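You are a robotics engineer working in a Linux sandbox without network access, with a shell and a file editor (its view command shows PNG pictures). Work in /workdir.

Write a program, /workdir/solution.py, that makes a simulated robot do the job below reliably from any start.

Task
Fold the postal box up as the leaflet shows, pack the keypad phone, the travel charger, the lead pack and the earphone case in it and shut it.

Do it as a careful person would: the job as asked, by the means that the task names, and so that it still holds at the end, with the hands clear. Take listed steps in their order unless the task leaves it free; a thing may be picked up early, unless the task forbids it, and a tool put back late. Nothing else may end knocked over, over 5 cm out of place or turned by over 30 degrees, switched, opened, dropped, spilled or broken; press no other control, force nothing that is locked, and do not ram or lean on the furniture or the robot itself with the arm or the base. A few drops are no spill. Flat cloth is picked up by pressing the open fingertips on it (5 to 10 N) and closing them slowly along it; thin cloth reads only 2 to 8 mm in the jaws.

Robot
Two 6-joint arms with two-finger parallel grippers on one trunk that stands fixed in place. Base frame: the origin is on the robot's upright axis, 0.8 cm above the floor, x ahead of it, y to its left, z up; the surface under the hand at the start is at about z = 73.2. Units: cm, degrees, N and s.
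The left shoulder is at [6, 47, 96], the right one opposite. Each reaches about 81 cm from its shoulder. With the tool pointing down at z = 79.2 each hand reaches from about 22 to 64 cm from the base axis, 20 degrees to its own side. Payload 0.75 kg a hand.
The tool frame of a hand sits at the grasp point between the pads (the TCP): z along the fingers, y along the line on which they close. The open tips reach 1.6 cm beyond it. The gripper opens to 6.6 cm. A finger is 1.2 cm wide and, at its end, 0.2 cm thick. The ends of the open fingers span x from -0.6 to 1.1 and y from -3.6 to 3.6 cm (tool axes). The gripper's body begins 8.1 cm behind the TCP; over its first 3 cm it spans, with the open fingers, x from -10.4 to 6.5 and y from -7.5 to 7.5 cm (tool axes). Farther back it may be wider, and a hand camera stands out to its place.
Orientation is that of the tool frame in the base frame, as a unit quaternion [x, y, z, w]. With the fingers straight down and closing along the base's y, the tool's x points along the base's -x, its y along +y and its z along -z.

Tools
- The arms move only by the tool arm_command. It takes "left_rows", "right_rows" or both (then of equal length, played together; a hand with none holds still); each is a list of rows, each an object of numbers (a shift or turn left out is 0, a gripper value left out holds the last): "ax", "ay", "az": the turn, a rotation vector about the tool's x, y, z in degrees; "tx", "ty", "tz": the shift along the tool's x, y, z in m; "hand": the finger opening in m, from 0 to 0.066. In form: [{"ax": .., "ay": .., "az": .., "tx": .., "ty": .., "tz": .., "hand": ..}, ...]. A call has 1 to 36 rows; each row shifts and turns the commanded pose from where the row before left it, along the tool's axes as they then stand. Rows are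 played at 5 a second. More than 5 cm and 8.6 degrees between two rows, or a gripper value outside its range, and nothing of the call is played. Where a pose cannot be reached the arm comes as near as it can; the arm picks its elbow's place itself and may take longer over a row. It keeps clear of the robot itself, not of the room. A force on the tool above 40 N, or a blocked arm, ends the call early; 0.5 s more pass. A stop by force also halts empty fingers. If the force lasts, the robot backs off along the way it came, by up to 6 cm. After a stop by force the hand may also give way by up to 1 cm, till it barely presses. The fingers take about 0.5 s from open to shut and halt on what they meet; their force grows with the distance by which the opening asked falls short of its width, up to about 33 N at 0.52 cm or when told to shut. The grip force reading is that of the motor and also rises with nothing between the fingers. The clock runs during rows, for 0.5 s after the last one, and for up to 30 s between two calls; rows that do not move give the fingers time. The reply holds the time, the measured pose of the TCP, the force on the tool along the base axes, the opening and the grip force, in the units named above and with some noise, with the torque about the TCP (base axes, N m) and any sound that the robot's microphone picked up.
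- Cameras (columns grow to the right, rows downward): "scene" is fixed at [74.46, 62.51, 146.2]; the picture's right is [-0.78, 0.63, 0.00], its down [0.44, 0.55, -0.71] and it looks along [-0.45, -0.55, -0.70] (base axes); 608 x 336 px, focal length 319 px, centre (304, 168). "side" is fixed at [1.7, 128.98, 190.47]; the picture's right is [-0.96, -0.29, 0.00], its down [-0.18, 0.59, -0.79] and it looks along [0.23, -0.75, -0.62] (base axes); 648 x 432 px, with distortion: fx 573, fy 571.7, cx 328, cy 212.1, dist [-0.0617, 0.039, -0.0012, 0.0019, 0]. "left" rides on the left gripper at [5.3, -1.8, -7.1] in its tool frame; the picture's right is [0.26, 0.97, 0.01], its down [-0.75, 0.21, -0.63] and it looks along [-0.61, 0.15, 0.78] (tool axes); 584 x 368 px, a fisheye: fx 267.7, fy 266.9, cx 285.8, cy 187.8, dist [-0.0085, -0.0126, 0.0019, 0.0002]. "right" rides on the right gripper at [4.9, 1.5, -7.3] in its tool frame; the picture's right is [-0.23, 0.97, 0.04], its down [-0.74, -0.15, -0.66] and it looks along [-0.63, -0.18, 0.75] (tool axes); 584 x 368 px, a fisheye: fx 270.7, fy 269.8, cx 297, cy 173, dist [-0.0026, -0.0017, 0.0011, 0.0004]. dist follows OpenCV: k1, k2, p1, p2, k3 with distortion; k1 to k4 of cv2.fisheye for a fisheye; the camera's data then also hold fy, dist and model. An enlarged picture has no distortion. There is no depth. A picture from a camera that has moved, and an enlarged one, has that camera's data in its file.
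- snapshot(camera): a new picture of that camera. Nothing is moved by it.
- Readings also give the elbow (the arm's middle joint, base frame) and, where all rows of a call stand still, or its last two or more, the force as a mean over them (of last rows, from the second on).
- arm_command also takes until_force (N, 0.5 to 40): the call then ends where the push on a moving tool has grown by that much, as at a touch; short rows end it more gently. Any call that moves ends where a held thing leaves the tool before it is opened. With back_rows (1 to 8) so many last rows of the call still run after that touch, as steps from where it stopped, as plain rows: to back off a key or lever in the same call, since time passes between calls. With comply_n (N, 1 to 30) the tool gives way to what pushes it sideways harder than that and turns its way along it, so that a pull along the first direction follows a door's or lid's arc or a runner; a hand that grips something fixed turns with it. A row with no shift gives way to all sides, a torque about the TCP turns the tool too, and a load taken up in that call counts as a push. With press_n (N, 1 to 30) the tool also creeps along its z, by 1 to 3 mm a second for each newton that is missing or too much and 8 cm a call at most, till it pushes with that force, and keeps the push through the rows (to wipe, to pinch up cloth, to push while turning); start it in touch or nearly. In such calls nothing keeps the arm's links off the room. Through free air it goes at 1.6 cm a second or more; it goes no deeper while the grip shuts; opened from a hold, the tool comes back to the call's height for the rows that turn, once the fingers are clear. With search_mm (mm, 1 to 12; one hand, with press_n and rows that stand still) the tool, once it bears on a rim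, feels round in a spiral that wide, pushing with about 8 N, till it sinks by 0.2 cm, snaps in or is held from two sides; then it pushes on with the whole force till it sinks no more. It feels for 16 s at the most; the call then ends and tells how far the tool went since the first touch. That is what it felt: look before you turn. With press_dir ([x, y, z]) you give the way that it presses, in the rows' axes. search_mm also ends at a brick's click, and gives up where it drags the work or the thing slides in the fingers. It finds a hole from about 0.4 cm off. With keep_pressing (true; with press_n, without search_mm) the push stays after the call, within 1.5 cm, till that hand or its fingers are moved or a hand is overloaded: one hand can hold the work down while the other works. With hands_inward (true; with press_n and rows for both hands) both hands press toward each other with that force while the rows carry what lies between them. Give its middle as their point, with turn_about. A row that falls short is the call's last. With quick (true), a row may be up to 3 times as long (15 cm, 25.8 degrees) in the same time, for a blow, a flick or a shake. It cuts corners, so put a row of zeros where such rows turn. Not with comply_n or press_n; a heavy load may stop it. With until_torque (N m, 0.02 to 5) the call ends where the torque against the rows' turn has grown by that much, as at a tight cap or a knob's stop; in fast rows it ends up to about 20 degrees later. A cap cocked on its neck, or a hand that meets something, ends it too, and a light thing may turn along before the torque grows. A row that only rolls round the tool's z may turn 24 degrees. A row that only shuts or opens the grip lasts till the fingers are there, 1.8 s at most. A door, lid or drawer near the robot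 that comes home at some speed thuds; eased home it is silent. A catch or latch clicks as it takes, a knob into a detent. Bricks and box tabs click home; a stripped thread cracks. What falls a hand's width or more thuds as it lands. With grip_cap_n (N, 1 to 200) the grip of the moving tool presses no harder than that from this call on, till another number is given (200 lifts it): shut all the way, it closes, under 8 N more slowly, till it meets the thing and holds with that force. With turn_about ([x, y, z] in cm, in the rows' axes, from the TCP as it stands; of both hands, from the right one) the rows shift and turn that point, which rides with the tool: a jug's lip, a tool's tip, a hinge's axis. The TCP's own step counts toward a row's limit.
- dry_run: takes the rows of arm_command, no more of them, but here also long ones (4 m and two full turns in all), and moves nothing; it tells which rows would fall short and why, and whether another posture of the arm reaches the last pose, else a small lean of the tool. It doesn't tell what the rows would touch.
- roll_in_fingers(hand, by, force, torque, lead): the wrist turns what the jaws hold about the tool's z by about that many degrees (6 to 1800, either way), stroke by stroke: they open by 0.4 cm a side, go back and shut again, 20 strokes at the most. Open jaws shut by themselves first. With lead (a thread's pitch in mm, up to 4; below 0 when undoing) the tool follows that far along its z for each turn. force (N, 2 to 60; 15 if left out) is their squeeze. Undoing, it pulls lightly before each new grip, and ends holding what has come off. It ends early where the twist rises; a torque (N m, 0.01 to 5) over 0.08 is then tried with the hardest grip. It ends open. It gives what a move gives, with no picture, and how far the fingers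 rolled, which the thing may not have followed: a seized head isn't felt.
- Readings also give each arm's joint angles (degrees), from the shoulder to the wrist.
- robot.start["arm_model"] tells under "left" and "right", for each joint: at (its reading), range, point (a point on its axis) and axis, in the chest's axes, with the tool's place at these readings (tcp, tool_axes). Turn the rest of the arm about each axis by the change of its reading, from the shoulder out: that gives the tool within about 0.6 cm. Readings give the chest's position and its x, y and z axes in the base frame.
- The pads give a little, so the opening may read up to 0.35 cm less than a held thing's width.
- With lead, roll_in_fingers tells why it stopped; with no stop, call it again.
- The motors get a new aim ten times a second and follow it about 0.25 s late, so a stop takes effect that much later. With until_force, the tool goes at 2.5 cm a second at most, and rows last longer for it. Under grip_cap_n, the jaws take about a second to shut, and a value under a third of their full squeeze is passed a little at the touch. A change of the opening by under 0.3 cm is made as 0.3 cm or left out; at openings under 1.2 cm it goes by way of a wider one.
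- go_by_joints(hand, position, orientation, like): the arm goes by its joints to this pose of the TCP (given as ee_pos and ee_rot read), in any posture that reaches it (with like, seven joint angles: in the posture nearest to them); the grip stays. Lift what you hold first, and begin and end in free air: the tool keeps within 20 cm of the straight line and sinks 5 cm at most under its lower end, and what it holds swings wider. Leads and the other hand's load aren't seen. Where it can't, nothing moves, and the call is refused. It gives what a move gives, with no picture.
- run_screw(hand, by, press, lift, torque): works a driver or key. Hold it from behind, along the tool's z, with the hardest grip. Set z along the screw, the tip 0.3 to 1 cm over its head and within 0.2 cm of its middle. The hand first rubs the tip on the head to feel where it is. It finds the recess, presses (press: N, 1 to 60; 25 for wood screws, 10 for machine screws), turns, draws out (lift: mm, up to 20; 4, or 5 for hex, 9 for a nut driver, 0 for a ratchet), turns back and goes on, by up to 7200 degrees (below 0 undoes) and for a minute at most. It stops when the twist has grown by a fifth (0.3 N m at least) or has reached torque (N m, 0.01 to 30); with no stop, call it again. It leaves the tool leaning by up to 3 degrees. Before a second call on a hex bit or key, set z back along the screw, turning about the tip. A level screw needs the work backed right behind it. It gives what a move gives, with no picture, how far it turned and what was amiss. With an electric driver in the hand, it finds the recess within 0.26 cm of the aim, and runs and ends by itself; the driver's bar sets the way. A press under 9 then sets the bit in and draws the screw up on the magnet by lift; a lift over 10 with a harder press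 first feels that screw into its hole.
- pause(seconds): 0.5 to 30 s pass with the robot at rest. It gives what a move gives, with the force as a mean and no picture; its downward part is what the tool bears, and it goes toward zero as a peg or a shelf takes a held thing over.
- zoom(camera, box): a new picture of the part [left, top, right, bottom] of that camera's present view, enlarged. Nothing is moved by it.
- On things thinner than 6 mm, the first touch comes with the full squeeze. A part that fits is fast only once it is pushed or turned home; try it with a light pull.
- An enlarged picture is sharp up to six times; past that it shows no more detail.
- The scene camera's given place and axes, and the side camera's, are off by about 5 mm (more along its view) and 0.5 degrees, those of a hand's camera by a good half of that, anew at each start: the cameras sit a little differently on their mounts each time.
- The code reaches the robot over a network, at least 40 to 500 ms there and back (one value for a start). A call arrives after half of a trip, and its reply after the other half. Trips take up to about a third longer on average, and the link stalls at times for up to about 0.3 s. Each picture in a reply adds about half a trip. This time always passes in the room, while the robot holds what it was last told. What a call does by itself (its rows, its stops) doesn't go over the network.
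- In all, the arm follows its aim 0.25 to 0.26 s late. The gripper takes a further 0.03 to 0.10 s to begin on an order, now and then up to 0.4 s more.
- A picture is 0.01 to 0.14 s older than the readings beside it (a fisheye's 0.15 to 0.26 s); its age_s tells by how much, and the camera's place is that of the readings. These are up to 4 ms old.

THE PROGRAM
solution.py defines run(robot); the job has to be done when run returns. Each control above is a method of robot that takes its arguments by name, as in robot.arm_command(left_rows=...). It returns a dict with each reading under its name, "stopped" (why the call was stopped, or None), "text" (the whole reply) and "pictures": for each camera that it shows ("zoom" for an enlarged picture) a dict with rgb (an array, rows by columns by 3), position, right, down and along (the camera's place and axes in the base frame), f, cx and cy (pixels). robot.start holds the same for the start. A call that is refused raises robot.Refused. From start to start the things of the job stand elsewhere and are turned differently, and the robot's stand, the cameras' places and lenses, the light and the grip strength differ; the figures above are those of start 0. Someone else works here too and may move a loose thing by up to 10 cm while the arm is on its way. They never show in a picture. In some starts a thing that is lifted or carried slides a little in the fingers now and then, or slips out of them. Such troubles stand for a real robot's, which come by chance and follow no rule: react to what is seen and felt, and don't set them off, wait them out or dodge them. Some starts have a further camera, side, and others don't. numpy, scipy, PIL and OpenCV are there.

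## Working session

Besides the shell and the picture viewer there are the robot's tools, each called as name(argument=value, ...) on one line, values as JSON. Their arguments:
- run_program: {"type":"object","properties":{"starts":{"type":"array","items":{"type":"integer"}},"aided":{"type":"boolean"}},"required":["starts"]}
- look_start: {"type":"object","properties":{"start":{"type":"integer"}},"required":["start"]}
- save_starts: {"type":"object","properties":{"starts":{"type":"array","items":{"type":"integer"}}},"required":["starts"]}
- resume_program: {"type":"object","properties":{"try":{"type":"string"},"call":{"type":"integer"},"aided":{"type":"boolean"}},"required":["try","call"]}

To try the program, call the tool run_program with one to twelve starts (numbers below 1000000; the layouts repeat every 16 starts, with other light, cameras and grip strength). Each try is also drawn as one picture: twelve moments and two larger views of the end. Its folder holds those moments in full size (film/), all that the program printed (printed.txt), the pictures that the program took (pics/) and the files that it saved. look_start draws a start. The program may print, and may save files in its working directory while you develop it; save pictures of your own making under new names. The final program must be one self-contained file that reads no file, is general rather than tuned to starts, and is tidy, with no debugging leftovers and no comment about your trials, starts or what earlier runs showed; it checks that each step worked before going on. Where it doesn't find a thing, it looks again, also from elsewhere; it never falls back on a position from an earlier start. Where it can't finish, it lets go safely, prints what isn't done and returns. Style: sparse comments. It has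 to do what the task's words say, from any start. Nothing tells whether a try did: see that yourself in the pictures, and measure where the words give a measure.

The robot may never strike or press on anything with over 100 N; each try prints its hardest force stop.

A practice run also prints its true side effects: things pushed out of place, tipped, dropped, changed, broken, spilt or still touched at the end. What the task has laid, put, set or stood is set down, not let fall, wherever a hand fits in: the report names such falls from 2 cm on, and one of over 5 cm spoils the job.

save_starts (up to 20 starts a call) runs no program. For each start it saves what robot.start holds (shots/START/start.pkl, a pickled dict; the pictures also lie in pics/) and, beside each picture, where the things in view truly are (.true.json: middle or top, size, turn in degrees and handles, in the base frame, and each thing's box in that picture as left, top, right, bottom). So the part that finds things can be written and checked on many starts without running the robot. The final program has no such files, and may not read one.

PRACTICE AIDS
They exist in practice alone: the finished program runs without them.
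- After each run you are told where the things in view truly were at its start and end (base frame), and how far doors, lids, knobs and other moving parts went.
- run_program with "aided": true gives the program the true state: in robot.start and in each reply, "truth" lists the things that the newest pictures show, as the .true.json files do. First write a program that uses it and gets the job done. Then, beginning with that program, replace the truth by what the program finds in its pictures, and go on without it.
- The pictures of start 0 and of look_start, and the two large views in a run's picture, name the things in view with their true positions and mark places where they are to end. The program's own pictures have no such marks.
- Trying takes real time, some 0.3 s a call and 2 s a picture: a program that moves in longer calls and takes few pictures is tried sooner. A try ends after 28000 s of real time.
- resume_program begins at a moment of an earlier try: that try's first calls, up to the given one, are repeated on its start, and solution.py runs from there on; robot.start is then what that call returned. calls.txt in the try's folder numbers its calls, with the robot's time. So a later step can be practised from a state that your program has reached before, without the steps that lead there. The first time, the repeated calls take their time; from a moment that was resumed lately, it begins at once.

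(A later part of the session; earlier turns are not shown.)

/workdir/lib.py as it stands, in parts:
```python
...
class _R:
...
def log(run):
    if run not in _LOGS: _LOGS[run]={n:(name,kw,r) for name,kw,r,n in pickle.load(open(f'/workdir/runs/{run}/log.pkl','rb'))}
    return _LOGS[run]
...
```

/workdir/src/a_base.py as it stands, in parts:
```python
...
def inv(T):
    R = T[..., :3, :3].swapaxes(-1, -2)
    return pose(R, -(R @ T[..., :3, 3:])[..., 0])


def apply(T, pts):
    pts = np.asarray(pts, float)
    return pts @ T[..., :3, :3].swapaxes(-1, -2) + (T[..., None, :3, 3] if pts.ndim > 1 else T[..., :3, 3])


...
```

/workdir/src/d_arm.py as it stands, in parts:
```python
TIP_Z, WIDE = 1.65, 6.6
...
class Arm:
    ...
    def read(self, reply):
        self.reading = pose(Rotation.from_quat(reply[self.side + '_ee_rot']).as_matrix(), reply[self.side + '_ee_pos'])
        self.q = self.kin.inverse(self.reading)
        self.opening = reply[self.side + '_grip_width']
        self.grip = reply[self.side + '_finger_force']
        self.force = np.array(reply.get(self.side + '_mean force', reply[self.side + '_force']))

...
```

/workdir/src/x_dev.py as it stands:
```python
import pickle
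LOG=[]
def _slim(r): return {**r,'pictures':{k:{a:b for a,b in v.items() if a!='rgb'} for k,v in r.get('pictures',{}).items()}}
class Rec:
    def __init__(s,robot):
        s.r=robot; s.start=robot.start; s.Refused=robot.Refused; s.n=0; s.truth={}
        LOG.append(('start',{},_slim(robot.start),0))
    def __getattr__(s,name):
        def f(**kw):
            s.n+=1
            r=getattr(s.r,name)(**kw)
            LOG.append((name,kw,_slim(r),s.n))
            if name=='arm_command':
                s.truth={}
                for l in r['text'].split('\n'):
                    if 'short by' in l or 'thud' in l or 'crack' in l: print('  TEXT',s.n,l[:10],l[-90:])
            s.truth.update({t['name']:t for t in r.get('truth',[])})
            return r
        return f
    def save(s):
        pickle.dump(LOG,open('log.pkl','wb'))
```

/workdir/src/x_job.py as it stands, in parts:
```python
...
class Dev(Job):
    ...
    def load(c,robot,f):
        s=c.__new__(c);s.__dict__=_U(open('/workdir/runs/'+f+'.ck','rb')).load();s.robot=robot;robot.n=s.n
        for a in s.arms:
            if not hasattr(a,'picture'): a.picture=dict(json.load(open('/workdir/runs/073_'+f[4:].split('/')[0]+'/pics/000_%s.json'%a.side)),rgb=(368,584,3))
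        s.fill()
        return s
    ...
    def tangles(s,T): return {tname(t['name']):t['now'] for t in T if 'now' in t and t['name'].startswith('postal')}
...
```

```bash
cd /workdir; cat > /tmp/t.py <<'EOF'
exec(open('/workdir/lib.py').read())
def dump(run,ck,a,b,keys=('side+','side-','front ear+','front ear-','front','rim','inner')):
    J=Dev.load(_R(),f'{run}/{ck}');L=log(run);B=inv(J.box.place)
    for n in range(a,b+1):
        name,kw,r=L[n]
        if name!='arm_command': continue
        A=J.tangles(r.get('truth',[]));b_=[t for t in r.get('truth',[]) if t['name']=='postal box']
        s=''
        for arm in J.arms:
            arm.read(r);T=B@arm.pose;s+=' %s %s F%s w%.2f g%.0f'%(arm.side[0],apply(T,(0.28,0,TIP_Z)).round(1),(B[:3,:3]@arm.force).round().astype(int),arm.opening,arm.grip)
        print(n,' '.join('%.0f'%A.get(k,np.nan) for k in keys),s,*([apply(B@J.off,b_[0]['centre']).round(1),b_[0]['tilt']] if b_ else []),'CLICK'*('click' in r['text']))
if __name__=='__main__':
    dump('083_start34','look490',509,527);print();dump('082_start39','look497',517,526)
EOF
cp /tmp/t.py dump.py; OMP_NUM_THREADS=1 python /tmp/t.py | tr -s ' '; for s in 39 32 36; do grep "rim 9[12]/\|rim 72/\|rim 84/" runs/083_start$s/dev.txt | tr -s ' ' | cut -c1-120; echo; done
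```

```text
509 87 87 92 92 91 56 11 l [-0.6 -7.6 4.9] F[ 2 -1 10] w4.06 g2 r [-4. 4.1 0.2] F[-2 -3 22] w0.00 g18 [-0.1 0.2 -0. ] 0 
510 87 87 92 93 91 64 11 l [-0.5 -6.7 5.1] F[ 4 -11 7] w3.79 g4 r [-4. 4.1 0.2] F[-2 0 24] w0.00 g18 [-0.1 0.2 -0. ] 0 
511 88 88 93 94 91 82 22 l [-0.6 -6.7 4.1] F[ 6 -10 11] w3.45 g1 r [-4.1 4.1 0.2] F[ 2 -2 22] w0.00 g18 [-0.1 0.2 -0. ] 0 
512 89 88 89 89 88 82 64 l [-0.8 -7. 2. ] F[ 3 -4 6] w3.38 g1 r [-4.1 4.1 0.2] F[ 2 -3 27] w0.00 g18 [-0.1 0.3 -0. ] 0 
513 89 88 90 91 89 82 69 l [-0.9 -7.3 0.7] F[ 9 -13 6] w3.83 g2 r [-4.1 4.1 0.2] F[ 1 -2 24] w0.00 g18 [-0.1 0.3 -0. ] 0 
514 89 88 90 91 89 82 69 l [-0.9 -7.3 0.7] F[ 6 -9 8] w3.81 g3 r [-4.2 3.9 0.4] F[-2 -2 2] w0.00 g18 [-0.1 0.3 -0. ] 0 
515 89 89 90 90 90 69 106 l [-1.8 -9. 0.9] F[-8 16 -6] w1.81 g6 r [-4.2 3.9 0.4] F[-1 -2 2] w0.00 g18 [-1. -0.7 0.2] 2 
516 89 89 90 90 90 69 111 l [-2. -9. 1.3] F[-6 13 -2] w1.24 g22 r [-4.2 4. 0.5] F[ 0 -1 4] w0.00 g18 [-1.1 -0.7 0.4] 3 
517 89 89 90 90 90 69 111 l [-1.8 -8.9 1.3] F[ 8 -17 10] w1.96 g23 r [-4.4 4.1 0.5] F[-1 0 3] w0.00 g18 [-1.1 -0. 0.4] 2 
518 89 89 90 90 90 69 110 l [-1.8 -9. 1.4] F[ 5 -8 0] w3.03 g0 r [-4.4 4.1 0.5] F[-1 0 3] w0.00 g18 [-1.2 0.2 0.2] 1 
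519 89 89 90 90 90 70 110 l [-2.2 -9.6 0.6] F[-10 15 0] w1.65 g0 r [-4.4 4.1 0.5] F[-1 0 3] w0.00 g18 [-1.6 -0.9 0.1] 0 
520 89 89 90 90 90 69 111 l [-2.4 -9.3 1.3] F[-6 11 -1] w1.19 g21 r [-4.4 4.2 0.5] F[-1 0 3] w0.00 g18 [-1.7 -0.9 0.5] 3 
521 89 89 90 90 90 69 111 l [-2.2 -9. 1.4] F[ 7 -15 10] w1.95 g23 r [-4.5 4.2 0.5] F[-1 0 4] w0.00 g18 [-1.7 -0.2 0.4] 3 
522 89 89 90 90 90 69 110 l [-1.8 -8.9 1. ] F[-3 4 -3] w2.98 g0 r [-4.5 4.2 0.5] F[-1 0 3] w0.00 g18 [-1.3 0.3 -0. ] 0 
523 89 89 90 90 90 70 110 l [-2.2 -9.6 0.7] F[-9 15 -5] w1.63 g1 r [-4.5 4.2 0.5] F[ 0 -1 2] w0.00 g18 [-1.7 -0.9 0.1] 1 
524 89 88 90 90 90 69 111 l [-2.5 -9.3 1.4] F[-2 5 -1] w1.15 g22 r [-4.5 4.2 0.5] F[-1 0 3] w0.00 g18 [-1.8 -0.9 0.5] 4 
525 89 88 90 90 90 69 111 l [-2.3 -9. 1.4] F[ 7 -16 12] w1.93 g22 r [-4.6 4.3 0.5] F[-1 1 3] w0.00 g18 [-1.7 -0.2 0.4] 3 
526 89 88 90 90 90 69 110 l [-1.9 -8.9 1.3] F[-5 9 -3] w2.94 g0 r [-4.6 4.3 0.5] F[-1 0 3] w0.00 g18 [-1.4 0.3 0.2] 1 
527 89 89 89 89 88 60 95 l [-1.7 -7.7 1.5] F[-5 8 -5] w3.38 g4 r [-4.6 4.3 0.5] F[0 0 2] w0.00 g18 [-1.1 -0. 0.1] 1 

517 90 90 92 92 91 69 11 l [-0.3 -6.7 4.9] F[ 8 -14 7] w3.77 g0 r [-3.5 5.5 0.2] F[-1 1 24] w0.00 g17 [-0. 0.3 -0. ] 0 
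518 90 90 92 92 91 96 11 l [-0.3 -6.7 3.9] F[ 5 -10 8] w3.39 g1 r [-3.5 5.5 0.2] F[-4 -6 26] w0.00 g17 [-0. 0.3 -0. ] 0 
519 90 90 91 91 90 97 46 l [-0.1 -6.7 2. ] F[ 4 -5 7] w3.33 g1 r [-3.5 5.5 0.2] F[ 1 -3 24] w0.00 g17 [-0. 0.3 -0. ] 0 
520 90 90 91 90 90 97 48 l [-0.1 -6.9 0.8] F[ 12 -13 10] w4.06 g7 r [-3.5 5.5 0.2] F[ 1 -2 24] w0.00 g18 [-0. 0.3 -0. ] 0 
521 90 90 91 90 90 97 48 l [-0.1 -6.9 0.8] F[ 12 -12 9] w4.09 g8 r [-3.6 5.4 0.3] F[0 0 2] w0.00 g18 [-0. 0.3 -0. ] 0 
522 90 90 92 92 91 76 90 l [-1.5 -9.4 1.2] F[-8 10 0] w2.52 g16 r [-3.7 5.4 0.3] F[0 0 1] w0.00 g17 [-1.4 -1.5 0.2] 1 
523 90 90 90 90 90 70 110 l [-1.8 -9.8 1.3] F[-4 4 0] w1.39 g21 r [-3.8 5.4 0.3] F[0 0 2] w0.00 g17 [-1.6 -1.3 0.1] 1 
524 90 90 90 90 90 80 101 l [-1.3 -9.3 1. ] F[ 10 -16 10] w2.15 g22 r [-3.8 5.5 0.3] F[0 0 2] w0.00 g17 [-1.5 -0.5 -0. ] 1 CLICK
525 90 90 90 90 90 80 99 l [-1.1 -8.8 1.5] F[ 3 -4 0] w3.19 g0 r [-3.9 5.5 0.3] F[-1 0 2] w0.00 g17 [-1.2 -0.1 -0. ] 0 
526 90 90 90 90 90 80 99 l [-0.9 -7.5 1.2] F[-13 15 -5] w3.60 g0 r [-3.9 5.5 0.3] F[0 0 1] w0.00 g17 [-1.2 0.1 -0. ] 0 
 . 490 front 90/91 rim 91/96 inner 21/10 e [0. 0.4 0.1] w 3.33 m1.6 box [0. 0.2 0. ] 0 0 
 . 491 front 90/91 rim 92/99 inner 52/42 e [ 0.2 0.3 -0.2] w 3.36 m2.1 box [0. 0.2 0. ] 0 0 
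 . 492 front 90/91 rim 92/98 inner 58/45 e [ 0.5 0.5 -0. ] w 4.15 m1.5 box [0. 0.2 0. ] 0 0 
 . 494 front 90/90 rim 72/91 inner 108/55 e [-1.2 -0.8 0.2] w 3.86 m0.0 box [-1.9 -2.3 0.2] 1 1 
 . 496 front 90/90 rim 84/80 inner 96/101 e [-1.2 -0.6 0.1] w 2.09 m0.0 box [-2. -0.7 0.1] 2 1 CLICK
 . 498 front 90/90 rim 92/80 inner 56/99 e [-0.5 -0.3 -0.2] w 3.62 m0.0 box [-1.7 -0.2 0. ] 3 0 CLICK

 . 618 front 90/91 rim 91/97 inner 21/12 e [-0.1 0.3 -0.1] w 3.44 m1.5 box [0.1 0.1 0. ] 0 0 
 . 619 front 90/91 rim 92/98 inner 52/43 e [-0.2 0.3 -0.3] w 3.46 m1.5 box [0.1 0.1 0. ] 0 0 
 . 620 front 90/90 rim 92/98 inner 58/52 e [-0.4 0.2 -0.1] w 3.88 m0.1 box [0.1 0.1 0. ] 0 0 
 . 622 front 90/90 rim 72/69 inner 108/108 e [ 0.5 -0.8 -0.1] w 1.76 m0.0 box [ 0.9 -1. 0.1] 1 1 
 . 624 front 90/91 rim 84/70 inner 96/110 e [0.8 0. 0.6] w 1.92 m0.0 box [ 1.2 -0.2 0.5] 1 3 
 . 626 front 90/90 rim 72/77 inner 108/103 e [ 0.7 -0.9 -0.4] w 1.7 m0.0 box [ 1.1 -1. 0. ] 1 0 
 . 628 front 90/91 rim 84/77 inner 96/104 e [ 0.9 -0. 0.7] w 1.9 m0.0 box [ 1.3 -0.3 0.5] 1 3 
 . 631 front 90/90 rim 72/80 inner 108/99 e [ 0.7 -0.9 -0. ] w 1.68 m0.0 box [ 1.4 -1.2 0.2] 1 1 CLICK
 . 634 front 90/90 rim 92/81 inner 56/98 e [ 0. -0.5 0.3] w 3.58 m0.0 box [ 1.3 -0.6 0. ] 0 0 CLICK

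 . 742 front 90/91 rim 91/94 inner 21/12 e [0.1 0.2 0.2] w 3.25 m1.1 box [-0.1 0. -0. ] 0 0 
 . 743 front 90/91 rim 92/99 inner 52/44 e [ 0.2 0.2 -0.3] w 3.31 m1.9 box [-0.1 0. -0. ] 0 0 
 . 744 front 90/91 rim 92/98 inner 58/47 e [ 0.5 0.3 -0. ] w 4.1 m0.9 box [-0.1 0. -0. ] 0 0 
 . 746 front 90/90 rim 72/68 inner 108/110 e [-0.8 -0.8 0. ] w 1.62 m0.0 box [-1.3 -1.1 -0. ] -1 0 
 . 748 front 90/91 rim 84/80 inner 96/101 e [-0.7 -0.4 0.3] w 2.03 m0.0 box [-1.3 -0.6 0.1] 0 1 CLICK
 . 750 front 90/90 rim 92/80 inner 56/99 e [-0.3 -0.4 -0.3] w 3.58 m0.0 box [-1.2 -0.3 -0. ] 0 0 CLICK
```

```bash
cd /workdir && wc -l src/*.py && cat src/g_moves.py
```

```text
   205 src/a_base.py
    53 src/b_kin.py
   122 src/c_box.py
    28 src/c_item.py
   133 src/d_arm.py
   182 src/e_rig.py
   113 src/f_sight.py
   291 src/g_moves.py
    62 src/h_plan.py
   125 src/h_watch.py
   196 src/h_x_survey.py
   143 src/h_y_handle.py
   214 src/i_fold.py
    82 src/j_job.py
    21 src/x_dev.py
    73 src/x_job.py
  2043 total


# One moment of a move, in the box's frame: the working hand, the creases as bent then, the push that it takes.
Stage = namedtuple('Stage', 'pose opening bent push point way lift held', defaults=(None, np.zeros(3), None, np.zeros(3), np.eye(4), ()))
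Loose = namedtuple('Loose', 'names low high')
CREASE_STIFFNESS = 0.009
SPIN = (0, 180)
LOCKED = {'front': 89.5, 'rim': 84, 'inner': 95, 'front ear+': 90, 'front ear-': 90, 'side+': 89, 'side-': 89}


def hand(frame, pitch, spin=0):
    """The tool with its fingertips about a frame's origin, closing along its y and tilted about that line."""
    return frame @ shift(z=0.5 * abs(sin(pitch))) @ turn(Y, pitch) @ pose(DOWN) @ turn(Z, spin) @ shift(-0.28, 0, -TIP_Z)


def set_after(bend):
    return 0.6 * max(bend - 15, 0)


def bend_for(set_angle):
    return 15 + set_angle / 0.6


def spring(box, name, angle):
    return CREASE_STIFFNESS * WIDTH[name] * max(angle - max(box.angles[name], set_after(angle)), 0)


class Press:
    """Shut fingers that hold a flat panel on the table."""

    def __init__(self, xs, ys, force=30):
        self.ranges = dict(hold_x=xs, hold_y=ys, hold_turn=(-270, 0, 270), hold_lean=(-35, 0, 35), hold_pitch=(-40, 0, 40))
        self.force = force

    @staticmethod
    def pose(p):
        return hand(shift(p.hold_x, p.hold_y, HALF) @ turn(Z, p.hold_turn) @ turn(X, p.hold_lean), p.hold_pitch)


class Move:
    """A way of working: what the other hand holds, what it takes up, and the creases that it leaves in doubt."""

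    hold = item = None
    loose = ()

    @property
    def choices(self):
        return {**self.ranges, **(self.hold.ranges if self.hold else {})}


class Sweep(Move):
    """A fingertip takes a flat panel up by its cut edge, gets under it and carries it round its crease."""

    def __init__(self, box, name, hold, to, top=38, thrust=None):
        self.box, self.name, self.hold, self.to, self.top = box, name, hold, to, top
        self.thrust = thrust or 2.2 * WIDTH[name] / LENGTH[name]
        self.last, self.first_lean, self.upright, self.narrow = name, -4, 110, 3.0
        ears = [ear for ear in PANELS if PANELS[ear][0] == name and box.angles[ear] < 20]
        self.dragging = 5 * len(ears) * name.startswith('side')
        self.loose = [Loose([name], 0, 112)] + [Loose(ears, -49, 0)] * bool(ears)
        self.ranges = dict(along=(-3.2, 0, 3.2), pitch=(-35, 0, 35), lean=(-36, -30, -24), last_lean=(-25, -8, -2), spin=SPIN)

    def bent(self, angle):
        return {self.name: angle}

    def edge(self, bent=None):
        """The cut edge in the crease's frame, and the slope of the panel that it belongs to."""
        T = inv(self.box.crease(self.name)) @ self.box.crease(self.last, bent)
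        T = T @ turn(X, {**self.box.angles, **(bent or {})}[self.last])
        return apply(T, (0, LENGTH[self.last], -HALF)), (np.degrees(np.arctan2(T[2, 1], T[1, 1])) + 45) % 360 - 45

    def stage(self, p, bent, lean, thrust=0, lift=0, depth=0, opening=WIDE, inner=False):
        """The edge lies on a finger, depth from its tip; on a panel steeper than the finger, the tip pushes."""
        crease, (edge, angle) = self.box.crease(self.name), self.edge(bent)
        slope, panel = np.maximum(angle, (114 if inner else 84) + lean), crease[:3, :3] @ rot(X, angle)
        tip = edge + vec(p.along, -depth * cos(slope), -depth * sin(slope))
        tip[..., 2] = np.maximum(tip[..., 2], -HALF - 0.17 * sin(lean))
        frame = crease @ pose(p=tip) @ turn(X, lean) @ shift(y=opening / 2 if inner else -opening / 2)
        return Stage(hand(frame, p.pitch, p.spin), opening, bent, panel @ (0, -thrust, lift), apply(crease, tip), panel[:, 2])

    def flat(self):
        return self.edge()[0][2] < 0.4

    def beside(self, p):
        stage = self.stage(p, {}, self.first_lean) if self.flat() else self.swung(p, self.edge()[1])
        return Stage(pose(p=0.7 * self.box.crease(self.name)[:3, 1] + 0.4 * Z) @ stage.pose, stage.opening)

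    def lifted(self, p, angle, thrust):
        return self.stage(p, self.bent(angle), p.lean + 0.7 * max(angle - 30, 0), thrust, min(angle / 12, 1) * 0.55 * self.thrust, 0.1)

    def swung(self, p, angle):
        edge, rest = self.edge()
        depth = np.interp(angle, (rest + 25, rest + 55), (min(edge[2] + HALF, 1.2), 1.2)) + np.interp(angle, (70, 110), (0, 0.5))
        bent, lean = self.bent(angle), p.lean + (p.last_lean - p.lean) * min(angle / self.upright, 1)
        lift = spring(self.box, self.last, bent[self.last]) / (LENGTH[self.last] - np.interp(angle, (60, 80), (0, depth)))
        lift += np.interp(angle, (125, 160), (0, self.dragging))
        return self.stage(p, bent, lean, np.interp(angle, (15, 45), (0.25 * self.thrust, 0)), lift, depth,
                          np.interp(angle, (90, 130), (WIDE, self.narrow)))

    def stroke(self, p):
        rest = self.edge()[1]
        return [self.swung(p, angle) for angle in np.r_[rest, np.linspace(rest, self.to, int((self.to - rest) / 5) + 2)]]

    def stages(self, p):
        return [self.beside(p)] + [self.stage(p, {}, p.lean, self.thrust)] * int(self.flat()) + [
            self.swung(p, angle) for angle in np.linspace(self.edge()[1], self.to, 4)[1:]]


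class Roll(Sweep):
    """The inner finger raises the front wall against the sides and turns the inner wall down; the outer one comes to back it."""

    # The inner fingertip's distance from the wall and its height, the lean, two creases, the push inward and down.
    PATH = [(3.1, 6.0, -35, 70, 0, 5, 1), (3.1, 5.0, -24, 88, 3, 4.5, 3), (3.1, 3.8, -8, 92, 25, 2.5, 6),
            (3.1, 1.9, 8, 92, 55, 0.5, 5), (3.0, 0.15, 16, 92, 58, 0, 4), (0.84, 0.55, 14, 72, 108, -2, 0),
            (0.84, 0.25, 26, 84, 96, 0, 5)]

    def __init__(self, box, hold):
        # A wall that is already curled is raised by the outer finger.
        self.curled = box.angles['rim'] + box.angles['inner'] > 58
        super().__init__(box, 'front', hold, 89 if self.curled else 163, 48, 3.5)
        self.last, self.upright, self.narrow = 'front' if self.curled else 'inner', 85, WIDE
        self.loose = [Loose(['front'], 0, 98), Loose(['rim', 'inner'], 0, 98)]
        self.ranges.update(lean=(-40, -34, -28), last_lean=(-42, -37, -34))

    def bent(self, angle):
        if self.curled:
            return {'front': angle}
        front, rim, inner = (self.box.angles[name] for name in ('front', 'rim', 'inner'))
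        flex = np.clip((angle - front - rim - inner) / 5, 0, 6)
        front = min(angle - rim - inner - 2 * flex, 93)
        return {'front': front, 'rim': angle - front - inner - flex, 'inner': inner + flex}

    def swung(self, p, angle):
        if self.curled:
            return super().swung(p, angle)
        depth = np.interp(angle, (55, 95), (min(self.edge()[0][2], 1.5), 2.7))
        return self.stage(p, self.bent(angle), p.last_lean, np.interp(angle, (15, 60), (1.5, 0)), np.interp(angle, (100, 120), (1, 4)),
                          depth, np.interp(angle, (50, 85), (0, 4)), True)

    def rolled(self, p, t):
        inside, height, lean, rim, inner, inward, down = (np.interp(t, range(len(self.PATH)), row) for row in zip(*self.PATH))
        crease, tip = self.box.crease('front'), vec(p.along, -inside, height)
        opening = max((inside + 0.2) / cos(lean), (inside + 0.2) * cos(lean) + (5 - height) * sin(lean - 6))
        return Stage(hand(crease @ pose(p=tip) @ turn(X, lean) @ shift(y=opening / 2), p.pitch, p.spin), opening,
                     {'front': 90, 'rim': rim, 'inner': inner}, crease[:3, :3] @ (0, -inward, -down), apply(crease, tip),
                     -Z if t <= 4 else -crease[:3, 1])

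    def stroke(self, p):
        closing = [self.stage(p, self.bent(self.to), p.last_lean, 0, 4, 1.2, opening) for opening in (5.9, 5.2, 4.5)]
        return super().stroke(p) + closing * int(self.curled)

    def stages(self, p):
        return super().stages(p) + [self.rolled(p, 4)]


class Lid(Sweep):
    """The lid raises the back wall, and then comes over the tray."""

    def __init__(self, box, hold, to):
        super().__init__(box, 'back', hold, to, 48, 3.5)
        self.last, self.first_lean = 'lid', -38
        self.loose = [Loose(['back'], 0, 98), Loose(['lid'], -7, 98)]
        self.ranges.update(lean=(-50, -44, -38), last_lean=(-48, -40, -20))

    def bent(self, angle):
        lid = max(angle - 90, self.box.angles['lid'])
        return {'back': angle - lid, 'lid': lid}

    def swung(self, p, angle):
        lean = p.lean + (p.last_lean - p.lean) * np.interp(angle, (90, 180), (0, 1))
        depth = min(np.interp(angle, (60, 135, 160), (2.2, 4, 7)), 1.2 * self.edge(self.bent(angle))[0][2])
        return self.stage(p, self.bent(angle), lean, 0, 0.8, depth)


class Guide:
    """Shut fingers that come in from the front."""

    ranges = dict(hold_way=(-45, 0, 45), hold_turn=(-270, 0, 270), hold_lean=(38, 45, 52))
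    force = 3

    @staticmethod
    def pose(p, y=-9.3, z=3.2):
        return shift(0, y, z) @ turn(Z, p.hold_way) @ turn(X, p.hold_lean) @ hand(turn(Z, p.hold_turn), 0)


class Shut(Lid):
    """One finger brings the lid over while the other comes to back the box, so that the flap can be pushed in."""

    ENTRY = 155

    def __init__(self, box):
        super().__init__(box, Guide, 172)
        self.ranges = dict(along=(-0.3, 0, 0.3), pitch=(-35, 0, 35), lean=(-66, -60, -54), spin=SPIN)

    def swung(self, p, angle):
        reach, lid = np.interp(angle, (75, 125), (12.3, 5.85)), max(angle, self.ENTRY) - 90
        across, down = reach * sin(lid), reach * cos(lid) + 1.4
        lean = p.lean + (-np.degrees(np.arctan2(down, across)) - p.lean) * np.interp(angle, (90, self.ENTRY), (0, 1))
        opening = min(np.hypot(across, down), np.interp(angle, (90, 140), (0, WIDE)))
        return self.stage(p, self.bent(angle), lean, 0, 8 / reach, LENGTH['lid'] - reach, opening, True)

    def stages(self, p):
        return super().stages(p) + [self.swung(p, self.ENTRY)._replace(held=(-12, 10))]

    def on_flap(self, p, lid, flap, off=0):
        T = self.box.crease('flap', {'back': 90, 'lid': lid}) @ turn(X, flap)
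        point = apply(T, (0, 2.3, -0.3 - off))
        push = T[:3, 2] * (off == 0) * (spring(self.box, 'flap', flap) + 2) / 2.3
        return Stage(Guide.pose(p, *point[1:]), 0, {'lid': lid, 'flap': flap}, push, point, T[:3, 2])

    def pressed(self, p, angle, force):
        return self.stage(p, self.bent(angle), -34, 0, force, LENGTH['lid'] - 5.85, 6.2, True)

    @staticmethod
    def on_rim(p):
        return Stage(Guide.pose(p, -8.3, 5), 0, push=-3 * Z, point=vec(0, -8.3, 5))


class Tuck(Move):
    """A fingertip leads an ear round the end of its wall, low down: pushed higher up, the wall tips and the ear digs in."""

    ranges = dict(pitch=(14, 25, 42), last_lean=(10, 22, 28), spin=SPIN)

    def __init__(self, box, name, hold, to):
        self.box, self.name, self.hold, self.to = box, name, hold, to
        wall = PANELS[name][0]
        self.loose = [Loose([name], -49, 119), Loose([wall], box.angles[wall], box.angles[wall])]

    def stage(self, p, angle):
        _, _, way, outline = PANELS[self.name]
        out, end = np.sign(outline[0, 0]), way[1]
        along, onward = vec(-out * sin(angle), end * cos(angle), 0), -vec(out * cos(angle), end * sin(angle), 0)
        tip = vec(out * SIDE_X, end * EAR_Y, 1.6) + 4.4 * along - (0.2 + 0.45 * abs(sin(angle))) * onward
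        opening, lean = np.interp(angle, (60, 130), (5.5, 2.0)), np.interp(angle, (90, 150), (0, 1)) * p.last_lean
        frame = pose(p=tip) @ turn(Z, 90) @ turn(X, -out * lean) @ shift(y=out * opening / 2)
        return Stage(hand(frame, end * p.pitch, p.spin), opening, {self.name: max(angle + 10, self.box.angles[self.name])},
                     onward * spring(self.box, self.name, angle) / 4.4, tip, onward)

    def stroke(self, p, count=16):
        return [self.stage(p, angle) for angle in np.linspace(self.box.angles[self.name] - 30, self.to, count)]

    def stages(self, p):
        return self.stroke(p, 3) + [self.stage(p, 120)]


class Carry(Move):
    """The box slides to a new place, held by a standing panel."""

    opening = 2.5

    def __init__(self, box, handle, target):
        self.box, self.handle, self.lift = box, handle, inv(box.place) @ target
        span = WIDTH[handle] / 2 - 3.5
        self.ranges = dict(along=(-span, 0, span), pitch=(-45, 0, 45), spin=SPIN)

    def grip(self, p):
        frame = self.box.crease(self.handle) @ turn(X, self.box.angles[self.handle] - 90)
        return hand(frame @ shift(p.along, 0, LENGTH[self.handle] - 2.6), p.pitch, p.spin)

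    def stages(self, p, count=4):
        lifts = [blend(np.eye(4), self.lift, t) for t in np.linspace(0, 1, count)]
        return [Stage(lift @ self.grip(p), self.opening, lift=lift) for lift in lifts]


class Drag(Carry):
    """The flat blank slides along under the fingertips of both hands."""

    opening, hold = 0, Press((-9, 0, 9), (-8, -3, 6), 7)

    def __init__(self, box, target):
        super().__init__(box, 'lid', target)
        self.ranges = dict(x=(-9, 0, 9), y=(16, 22, 28), spin=(-270, 0, 270), lean=(-35, 0, 35), pitch=(-40, 0, 40))

    def grip(self, p):
        return hand(shift(p.x, p.y, HALF) @ turn(Z, p.spin) @ turn(X, p.lean), p.pitch)


class Put(Move):
    """A thing is taken across its width and set down at a place in the box's frame."""

    ranges = dict(along=(-0.7, 0, 0.7), pitch=(-40, 0, 40), spin=SPIN, flip=SPIN)

    def __init__(self, item, slot=None):
        self.item, self.slot = item, slot

    @staticmethod
    def grip(p):
        return hand(shift(p.along, 0, 0.4), p.pitch, p.spin)

    def stages(self, p):
        return [Stage(self.slot @ turn(Z, p.flip) @ self.grip(p), self.item.size[1])]
```

```bash
cd /workdir && cat src/i_fold.py
```

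```text
class Folder(Handler):
    """Carries out the moves on the box."""

    def play(self, arm, stages, jaws=True, more=0, rest=0, step=0.7, angle=5.0):
        """Plays stages while the other hand takes up what the table's friction cannot; returns how far it trails."""
        place, holder = self.box.place, self.other(arm)
        poses = place @ [stage.pose for stage in stages]
        points = [apply(T, TIP_Z * Z) if stage.point is None else apply(place, stage.point) for stage, T in zip(stages, poses)]
        forces = np.array([stage.push + more * stage.way for stage in stages]) @ place[:3, :3].T
        tracks = {arm: self.track(arm, poses, wrench(forces, points - poses[:, :3, 3]),
                                  [stage.opening for stage in stages] if jaws else None, step, angle)}
        if holder.engaged:
            level = np.array([push[:3] * (1, 1, 0) for _, push, _ in tracks[arm]])
            shares = np.linspace(1, 0, 11)[:, None, None] * (1 - 2.5 / np.maximum(norm(level), 2.5))[:, None]
            pushes = wrench(holder.push[2] * Z - shares * level, TIP_Z * holder.goal[:3, 2]).swapaxes(0, 1)
            tracks[holder] = [(holder.aim, row[short_of(holder.MOST_GIVE, holder.give(holder.aim, row)[1]).argmin()], None)
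                              for row in pushes]
        self.send(tracks, rest)
        self.note(arm, stages[-1], more)
        return (points[-1] - apply(arm.pose @ inv(arm.goal), points[-1])) @ place[:3, :3]

    def drive(self, arm, stages, piece, stuck=4.0):
        """Plays stages piece by piece; what the hand trails by is made up partly by force and partly by way."""
        force = lead = 0
        for i in list(range(0, len(stages), piece)) + [-1, -1]:
            part = stages[i:][:piece]
            soft = arm.give(arm.aim, wrench(self.box.place[:3, :3] @ part[-1].way))[1]
            miss = self.play(arm, part, more=np.clip(force + lead / soft, -5, 14))
            lag = miss @ part[-1].way
            if part[-1] is stages[-1] and lag < 0.15 or norm(miss) > 2.5 and lag < 0 or lag > stuck:
                break
            share = 1 / (1 + 25 * soft ** 2)
            force, lead = force + 0.7 * lag * (1 - share) / soft, lead + 0.7 * lag * share
        return miss

    def prepare(self, move):
        """Finds a stance; where there is none, makes room and moves the box first."""
        p = self.stance(move)
        for _ in range(3):
            if p.fault < 0.5:
                break
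            target, better = self.place_for(move)
            if better.fault > p.fault - 0.3:
                break
            tips = [apply(target @ stage.pose, np.vstack(fingers(stage.opening))[::8]) for stage in move.stages(better)]
            self.clear(np.vstack(tips + [apply(blend(self.box.place, target, t), self.box.points()) for t in (0.3, 0.65, 1)]))
            self.carry(target)
            if move.item:
                move.item = self.locate(move.item.name)
            p = self.stance(move)
        if p.fault > 4:
            raise Failed('the hands find no room')
        return p

    def clear(self, taken):
        sights = self.overview()
        for name in ITEMS:
            if name not in self.packed:
                self.find_item(name, sights)
                if distance([self.items[name].solid], taken).min() < 1.2:
                    self.set_aside(name, [taken])

    def carry(self, target):
        for share in (1, 0.5, 0.25):
            goal, angles = blend(self.box.place, target, share), self.box.angles
            if max(np.divide(gap(self.box.place, goal), (0.6, 2))) < 1:
                return
            moves = [Carry(self.box, name, goal) for name in ('side+', 'side-', 'front') if angles[name] > 70]
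            moves += [Drag(self.box, goal)] * (angles['back'] < 5)
            move, p = min(((move, self.stance(move)) for move in moves), key=lambda pair: pair[1].score + 0.3 * bool(pair[0].hold))
            if p.fault < 1 / share:
                break
        before = self.box.place
        (self.drag if move.hold else self.pull)(move, p)
        self.box.place = goal
        for arm in self.arms:
            self.withdraw(arm)
        self.look()
        for name in self.packed:
            self.items[name].place = self.box.place @ inv(before) @ self.items[name].place

    def pull(self, move, p):
        self.hover(p.arm, move.grip(p), 4.0)
        self.confirm()
        self.descend(p.arm, move.grip(p), 3.5)
        self.jaws(p.arm, 0)
        self.play(p.arm, move.stages(p, 8), False, step=1.2, angle=3)
        self.settle(p.arm, 0.3)
        self.jaws(p.arm, 4.0)

    def drag(self, move, p):
        spots, tracks = {p.arm: move.grip(p), self.other(p.arm): move.hold.pose(p)}, {}
        far, wide = gap(np.eye(4), move.lift)
        lifts = np.array([stage.lift for stage in move.stages(p, int(far + wide / 2) + 3)])
        for arm, T in spots.items():
            self.press(arm, T, move.hold.force)
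            poses = self.box.place @ lifts @ T
            ways = np.gradient(poses[:, :3, 3], axis=0)
            pushes = wrench(move.hold.force * (0.25 * ways / (norm(ways)[:, None] + 0.05) - Z))
            tracks[arm] = [(q, push, None) for q, push in zip(arm.joints(poses), pushes)]
        self.confirm()
        self.send(tracks)

    def confirm(self):
        before = self.box.place
        self.look()
        if gap(before, self.box.place)[0] > 2:
            raise Failed('the box has moved')

    def lift(self, move, p):
        """Takes a flat panel up by friction, far enough for its edge to stay off the table."""
        arm = p.arm
        for thrust in move.thrust * np.array([1, 1.25, 0.8, 1.4, 1]):
            if not move.flat():
                return
            self.descend(arm, move.beside(p).pose)
            flat = move.stage(p, {}, move.first_lean, 0, -6)
            self.play(arm, [flat._replace(pose=shift(z=-0.4) @ move.beside(p).pose), move.stage(p, {}, move.first_lean, thrust, -6),
                            move.stage(p, {}, p.lean, thrust, -1)], step=0.3, angle=3)
            self.play(arm, [move.lifted(p, t * move.top, thrust) for t in (0.15, 0.4, 0.7, 1)], step=2, angle=8)
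            self.play(arm, [move.lifted(p, 0.7 * move.top, 0.3 * thrust), move.beside(p)], step=0.4)
            self.look([group._replace(low=0, high=min(group.high, self.box.angles[group.names[0]] + 42)) for group in move.loose])
        raise Failed(f'the {move.name} does not come up')

    def begin(self, move):
        p = self.prepare(move)
        self.press(self.other(p.arm), move.hold.pose(p), move.hold.force)
        self.hover(p.arm, *move.stages(p)[0][:2])
        self.confirm()
        return p

    def swing(self, move):
        p = self.begin(move)
        self.lift(move, p)
        if move.beside(p).opening != p.arm.asked:
            self.withdraw(p.arm)
            self.hover(p.arm, *move.beside(p)[:2])
        self.descend(p.arm, move.beside(p).pose)
        self.drive(p.arm, move.stroke(p), 4)
        return p

    def sweep(self, move):
        p = self.swing(move)
        self.box.angles.update({name: max(set_after(angle), self.box.angles[name]) for name, angle in move.bent(move.to).items()})
        self.play(p.arm, [move.swung(p, angle) for angle in np.linspace(move.to, move.edge()[1] - 15, 9)[1:]], step=1.5)
        self.withdraw(p.arm)

    def roll(self, move):
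        p = self.swing(move)
        self.drive(p.arm, [move.rolled(p, t) for t in np.linspace(0, 4, 12)], 3)
        holder = self.other(p.arm)
        self.move(holder, holder.goal, 0.3 * holder.push)
        for _ in range(3):
            self.play(p.arm, [move.rolled(p, t) for t in np.linspace(4, 5, 6)])
            self.jaws(p.arm, 0, rest=3)
            if not self.heard:
                # The tabs stand over their slots; rocking the grip draws them down.
                self.play(p.arm, [move.rolled(p, 6)], False, angle=2)
            self.send({p.arm: [(p.arm.aim, FREE, p.arm.opening + wider) for wider in np.repeat((0.35, 0.7, 1.05), 3)]})
            if self.heard:
                break
        self.box.angles.update(LOCKED)
        self.play(p.arm, [move.rolled(p, 3.5)._replace(push=np.zeros(3))])
        self.withdraw(p.arm)

    def tuck(self, move):
        p = self.begin(move)
        stages = move.stroke(p)
        self.descend(p.arm, stages[0].pose)
        self.drive(p.arm, stages[1:], 5)
        self.play(p.arm, [move.stage(p, angle)._replace(push=np.zeros(3)) for angle in (140, 110, 80)], step=1.5)
        self.withdraw(p.arm)

    def put(self, move):
        if not self.in_reach(move.item):
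            if not self.set_aside(move.item.name, []):
                self.carry(shift(-4, -10 * np.sign(move.item.place[1, 3])) @ self.box.place)
            return
        p = self.prepare(move)
        self.transfer(p, move.item, self.box.place @ move.slot @ turn(Z, p.flip), True)

    def together(self, p, rear, front):
        """The rear hand takes up what the front one pushes with."""
        place, tracks = self.box.place, {}
        for arm, stage, push in ((p.arm, rear, rear.push - front.push * Y), (self.other(p.arm), front, front.push)):
            load = wrench(place[:3, :3] @ push, place[:3, :3] @ (stage.point - stage.pose[:3, 3]))
            tracks[arm] = self.track(arm, place @ stage.pose, load, stage.opening, step=0.4)
        self.send(tracks)
        self.note(p.arm, rear)

    def shut(self, move):
        p = self.prepare(move)
        rear, front = p.arm, self.other(p.arm)
        self.hover(front, Guide.pose(p), 0)
        self.descend(front, Guide.pose(p))
        self.hover(rear, *move.beside(p)[:2])
        self.confirm()
        self.descend(rear, move.beside(p).pose)
        self.drive(rear, [move.swung(p, angle) for angle in np.linspace(move.edge()[1], move.ENTRY, 24)], 4)
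        self.look([Loose(['back'], 83, 97), Loose(['lid'], 49, 77)])
        lid, flap = self.box.angles['lid'], self.box.angles['flap']
        self.move(front, self.box.place @ [Guide.pose(p, -12, 5), Guide.pose(p, -12, 10), move.on_flap(p, lid, flap, 1).pose])
        self.settle(front)
        for angle in np.linspace(flap, 115, 4):
            self.together(p, move.swung(p, move.ENTRY), move.on_flap(p, lid, angle))
        for lid, flap in ((70, 114), (75, 112), (79, 106), (82, 100)):
            self.together(p, move.swung(p, 88 + lid), move.on_flap(p, lid, flap))
        for angle, force in ((172, 1.5), (175, 2), (178, 3), (181, 3), (183, 4), (178, 0), (170, 0), (158, 0)):
            self.together(p, move.pressed(p, angle, force), move.on_rim(p))
        self.box.angles.update(back=89, lid=92, flap=88)
        for arm in (rear, front):
            self.move(arm, shift(z=[0, 6]) @ arm.goal, FREE, step=0.7)
```

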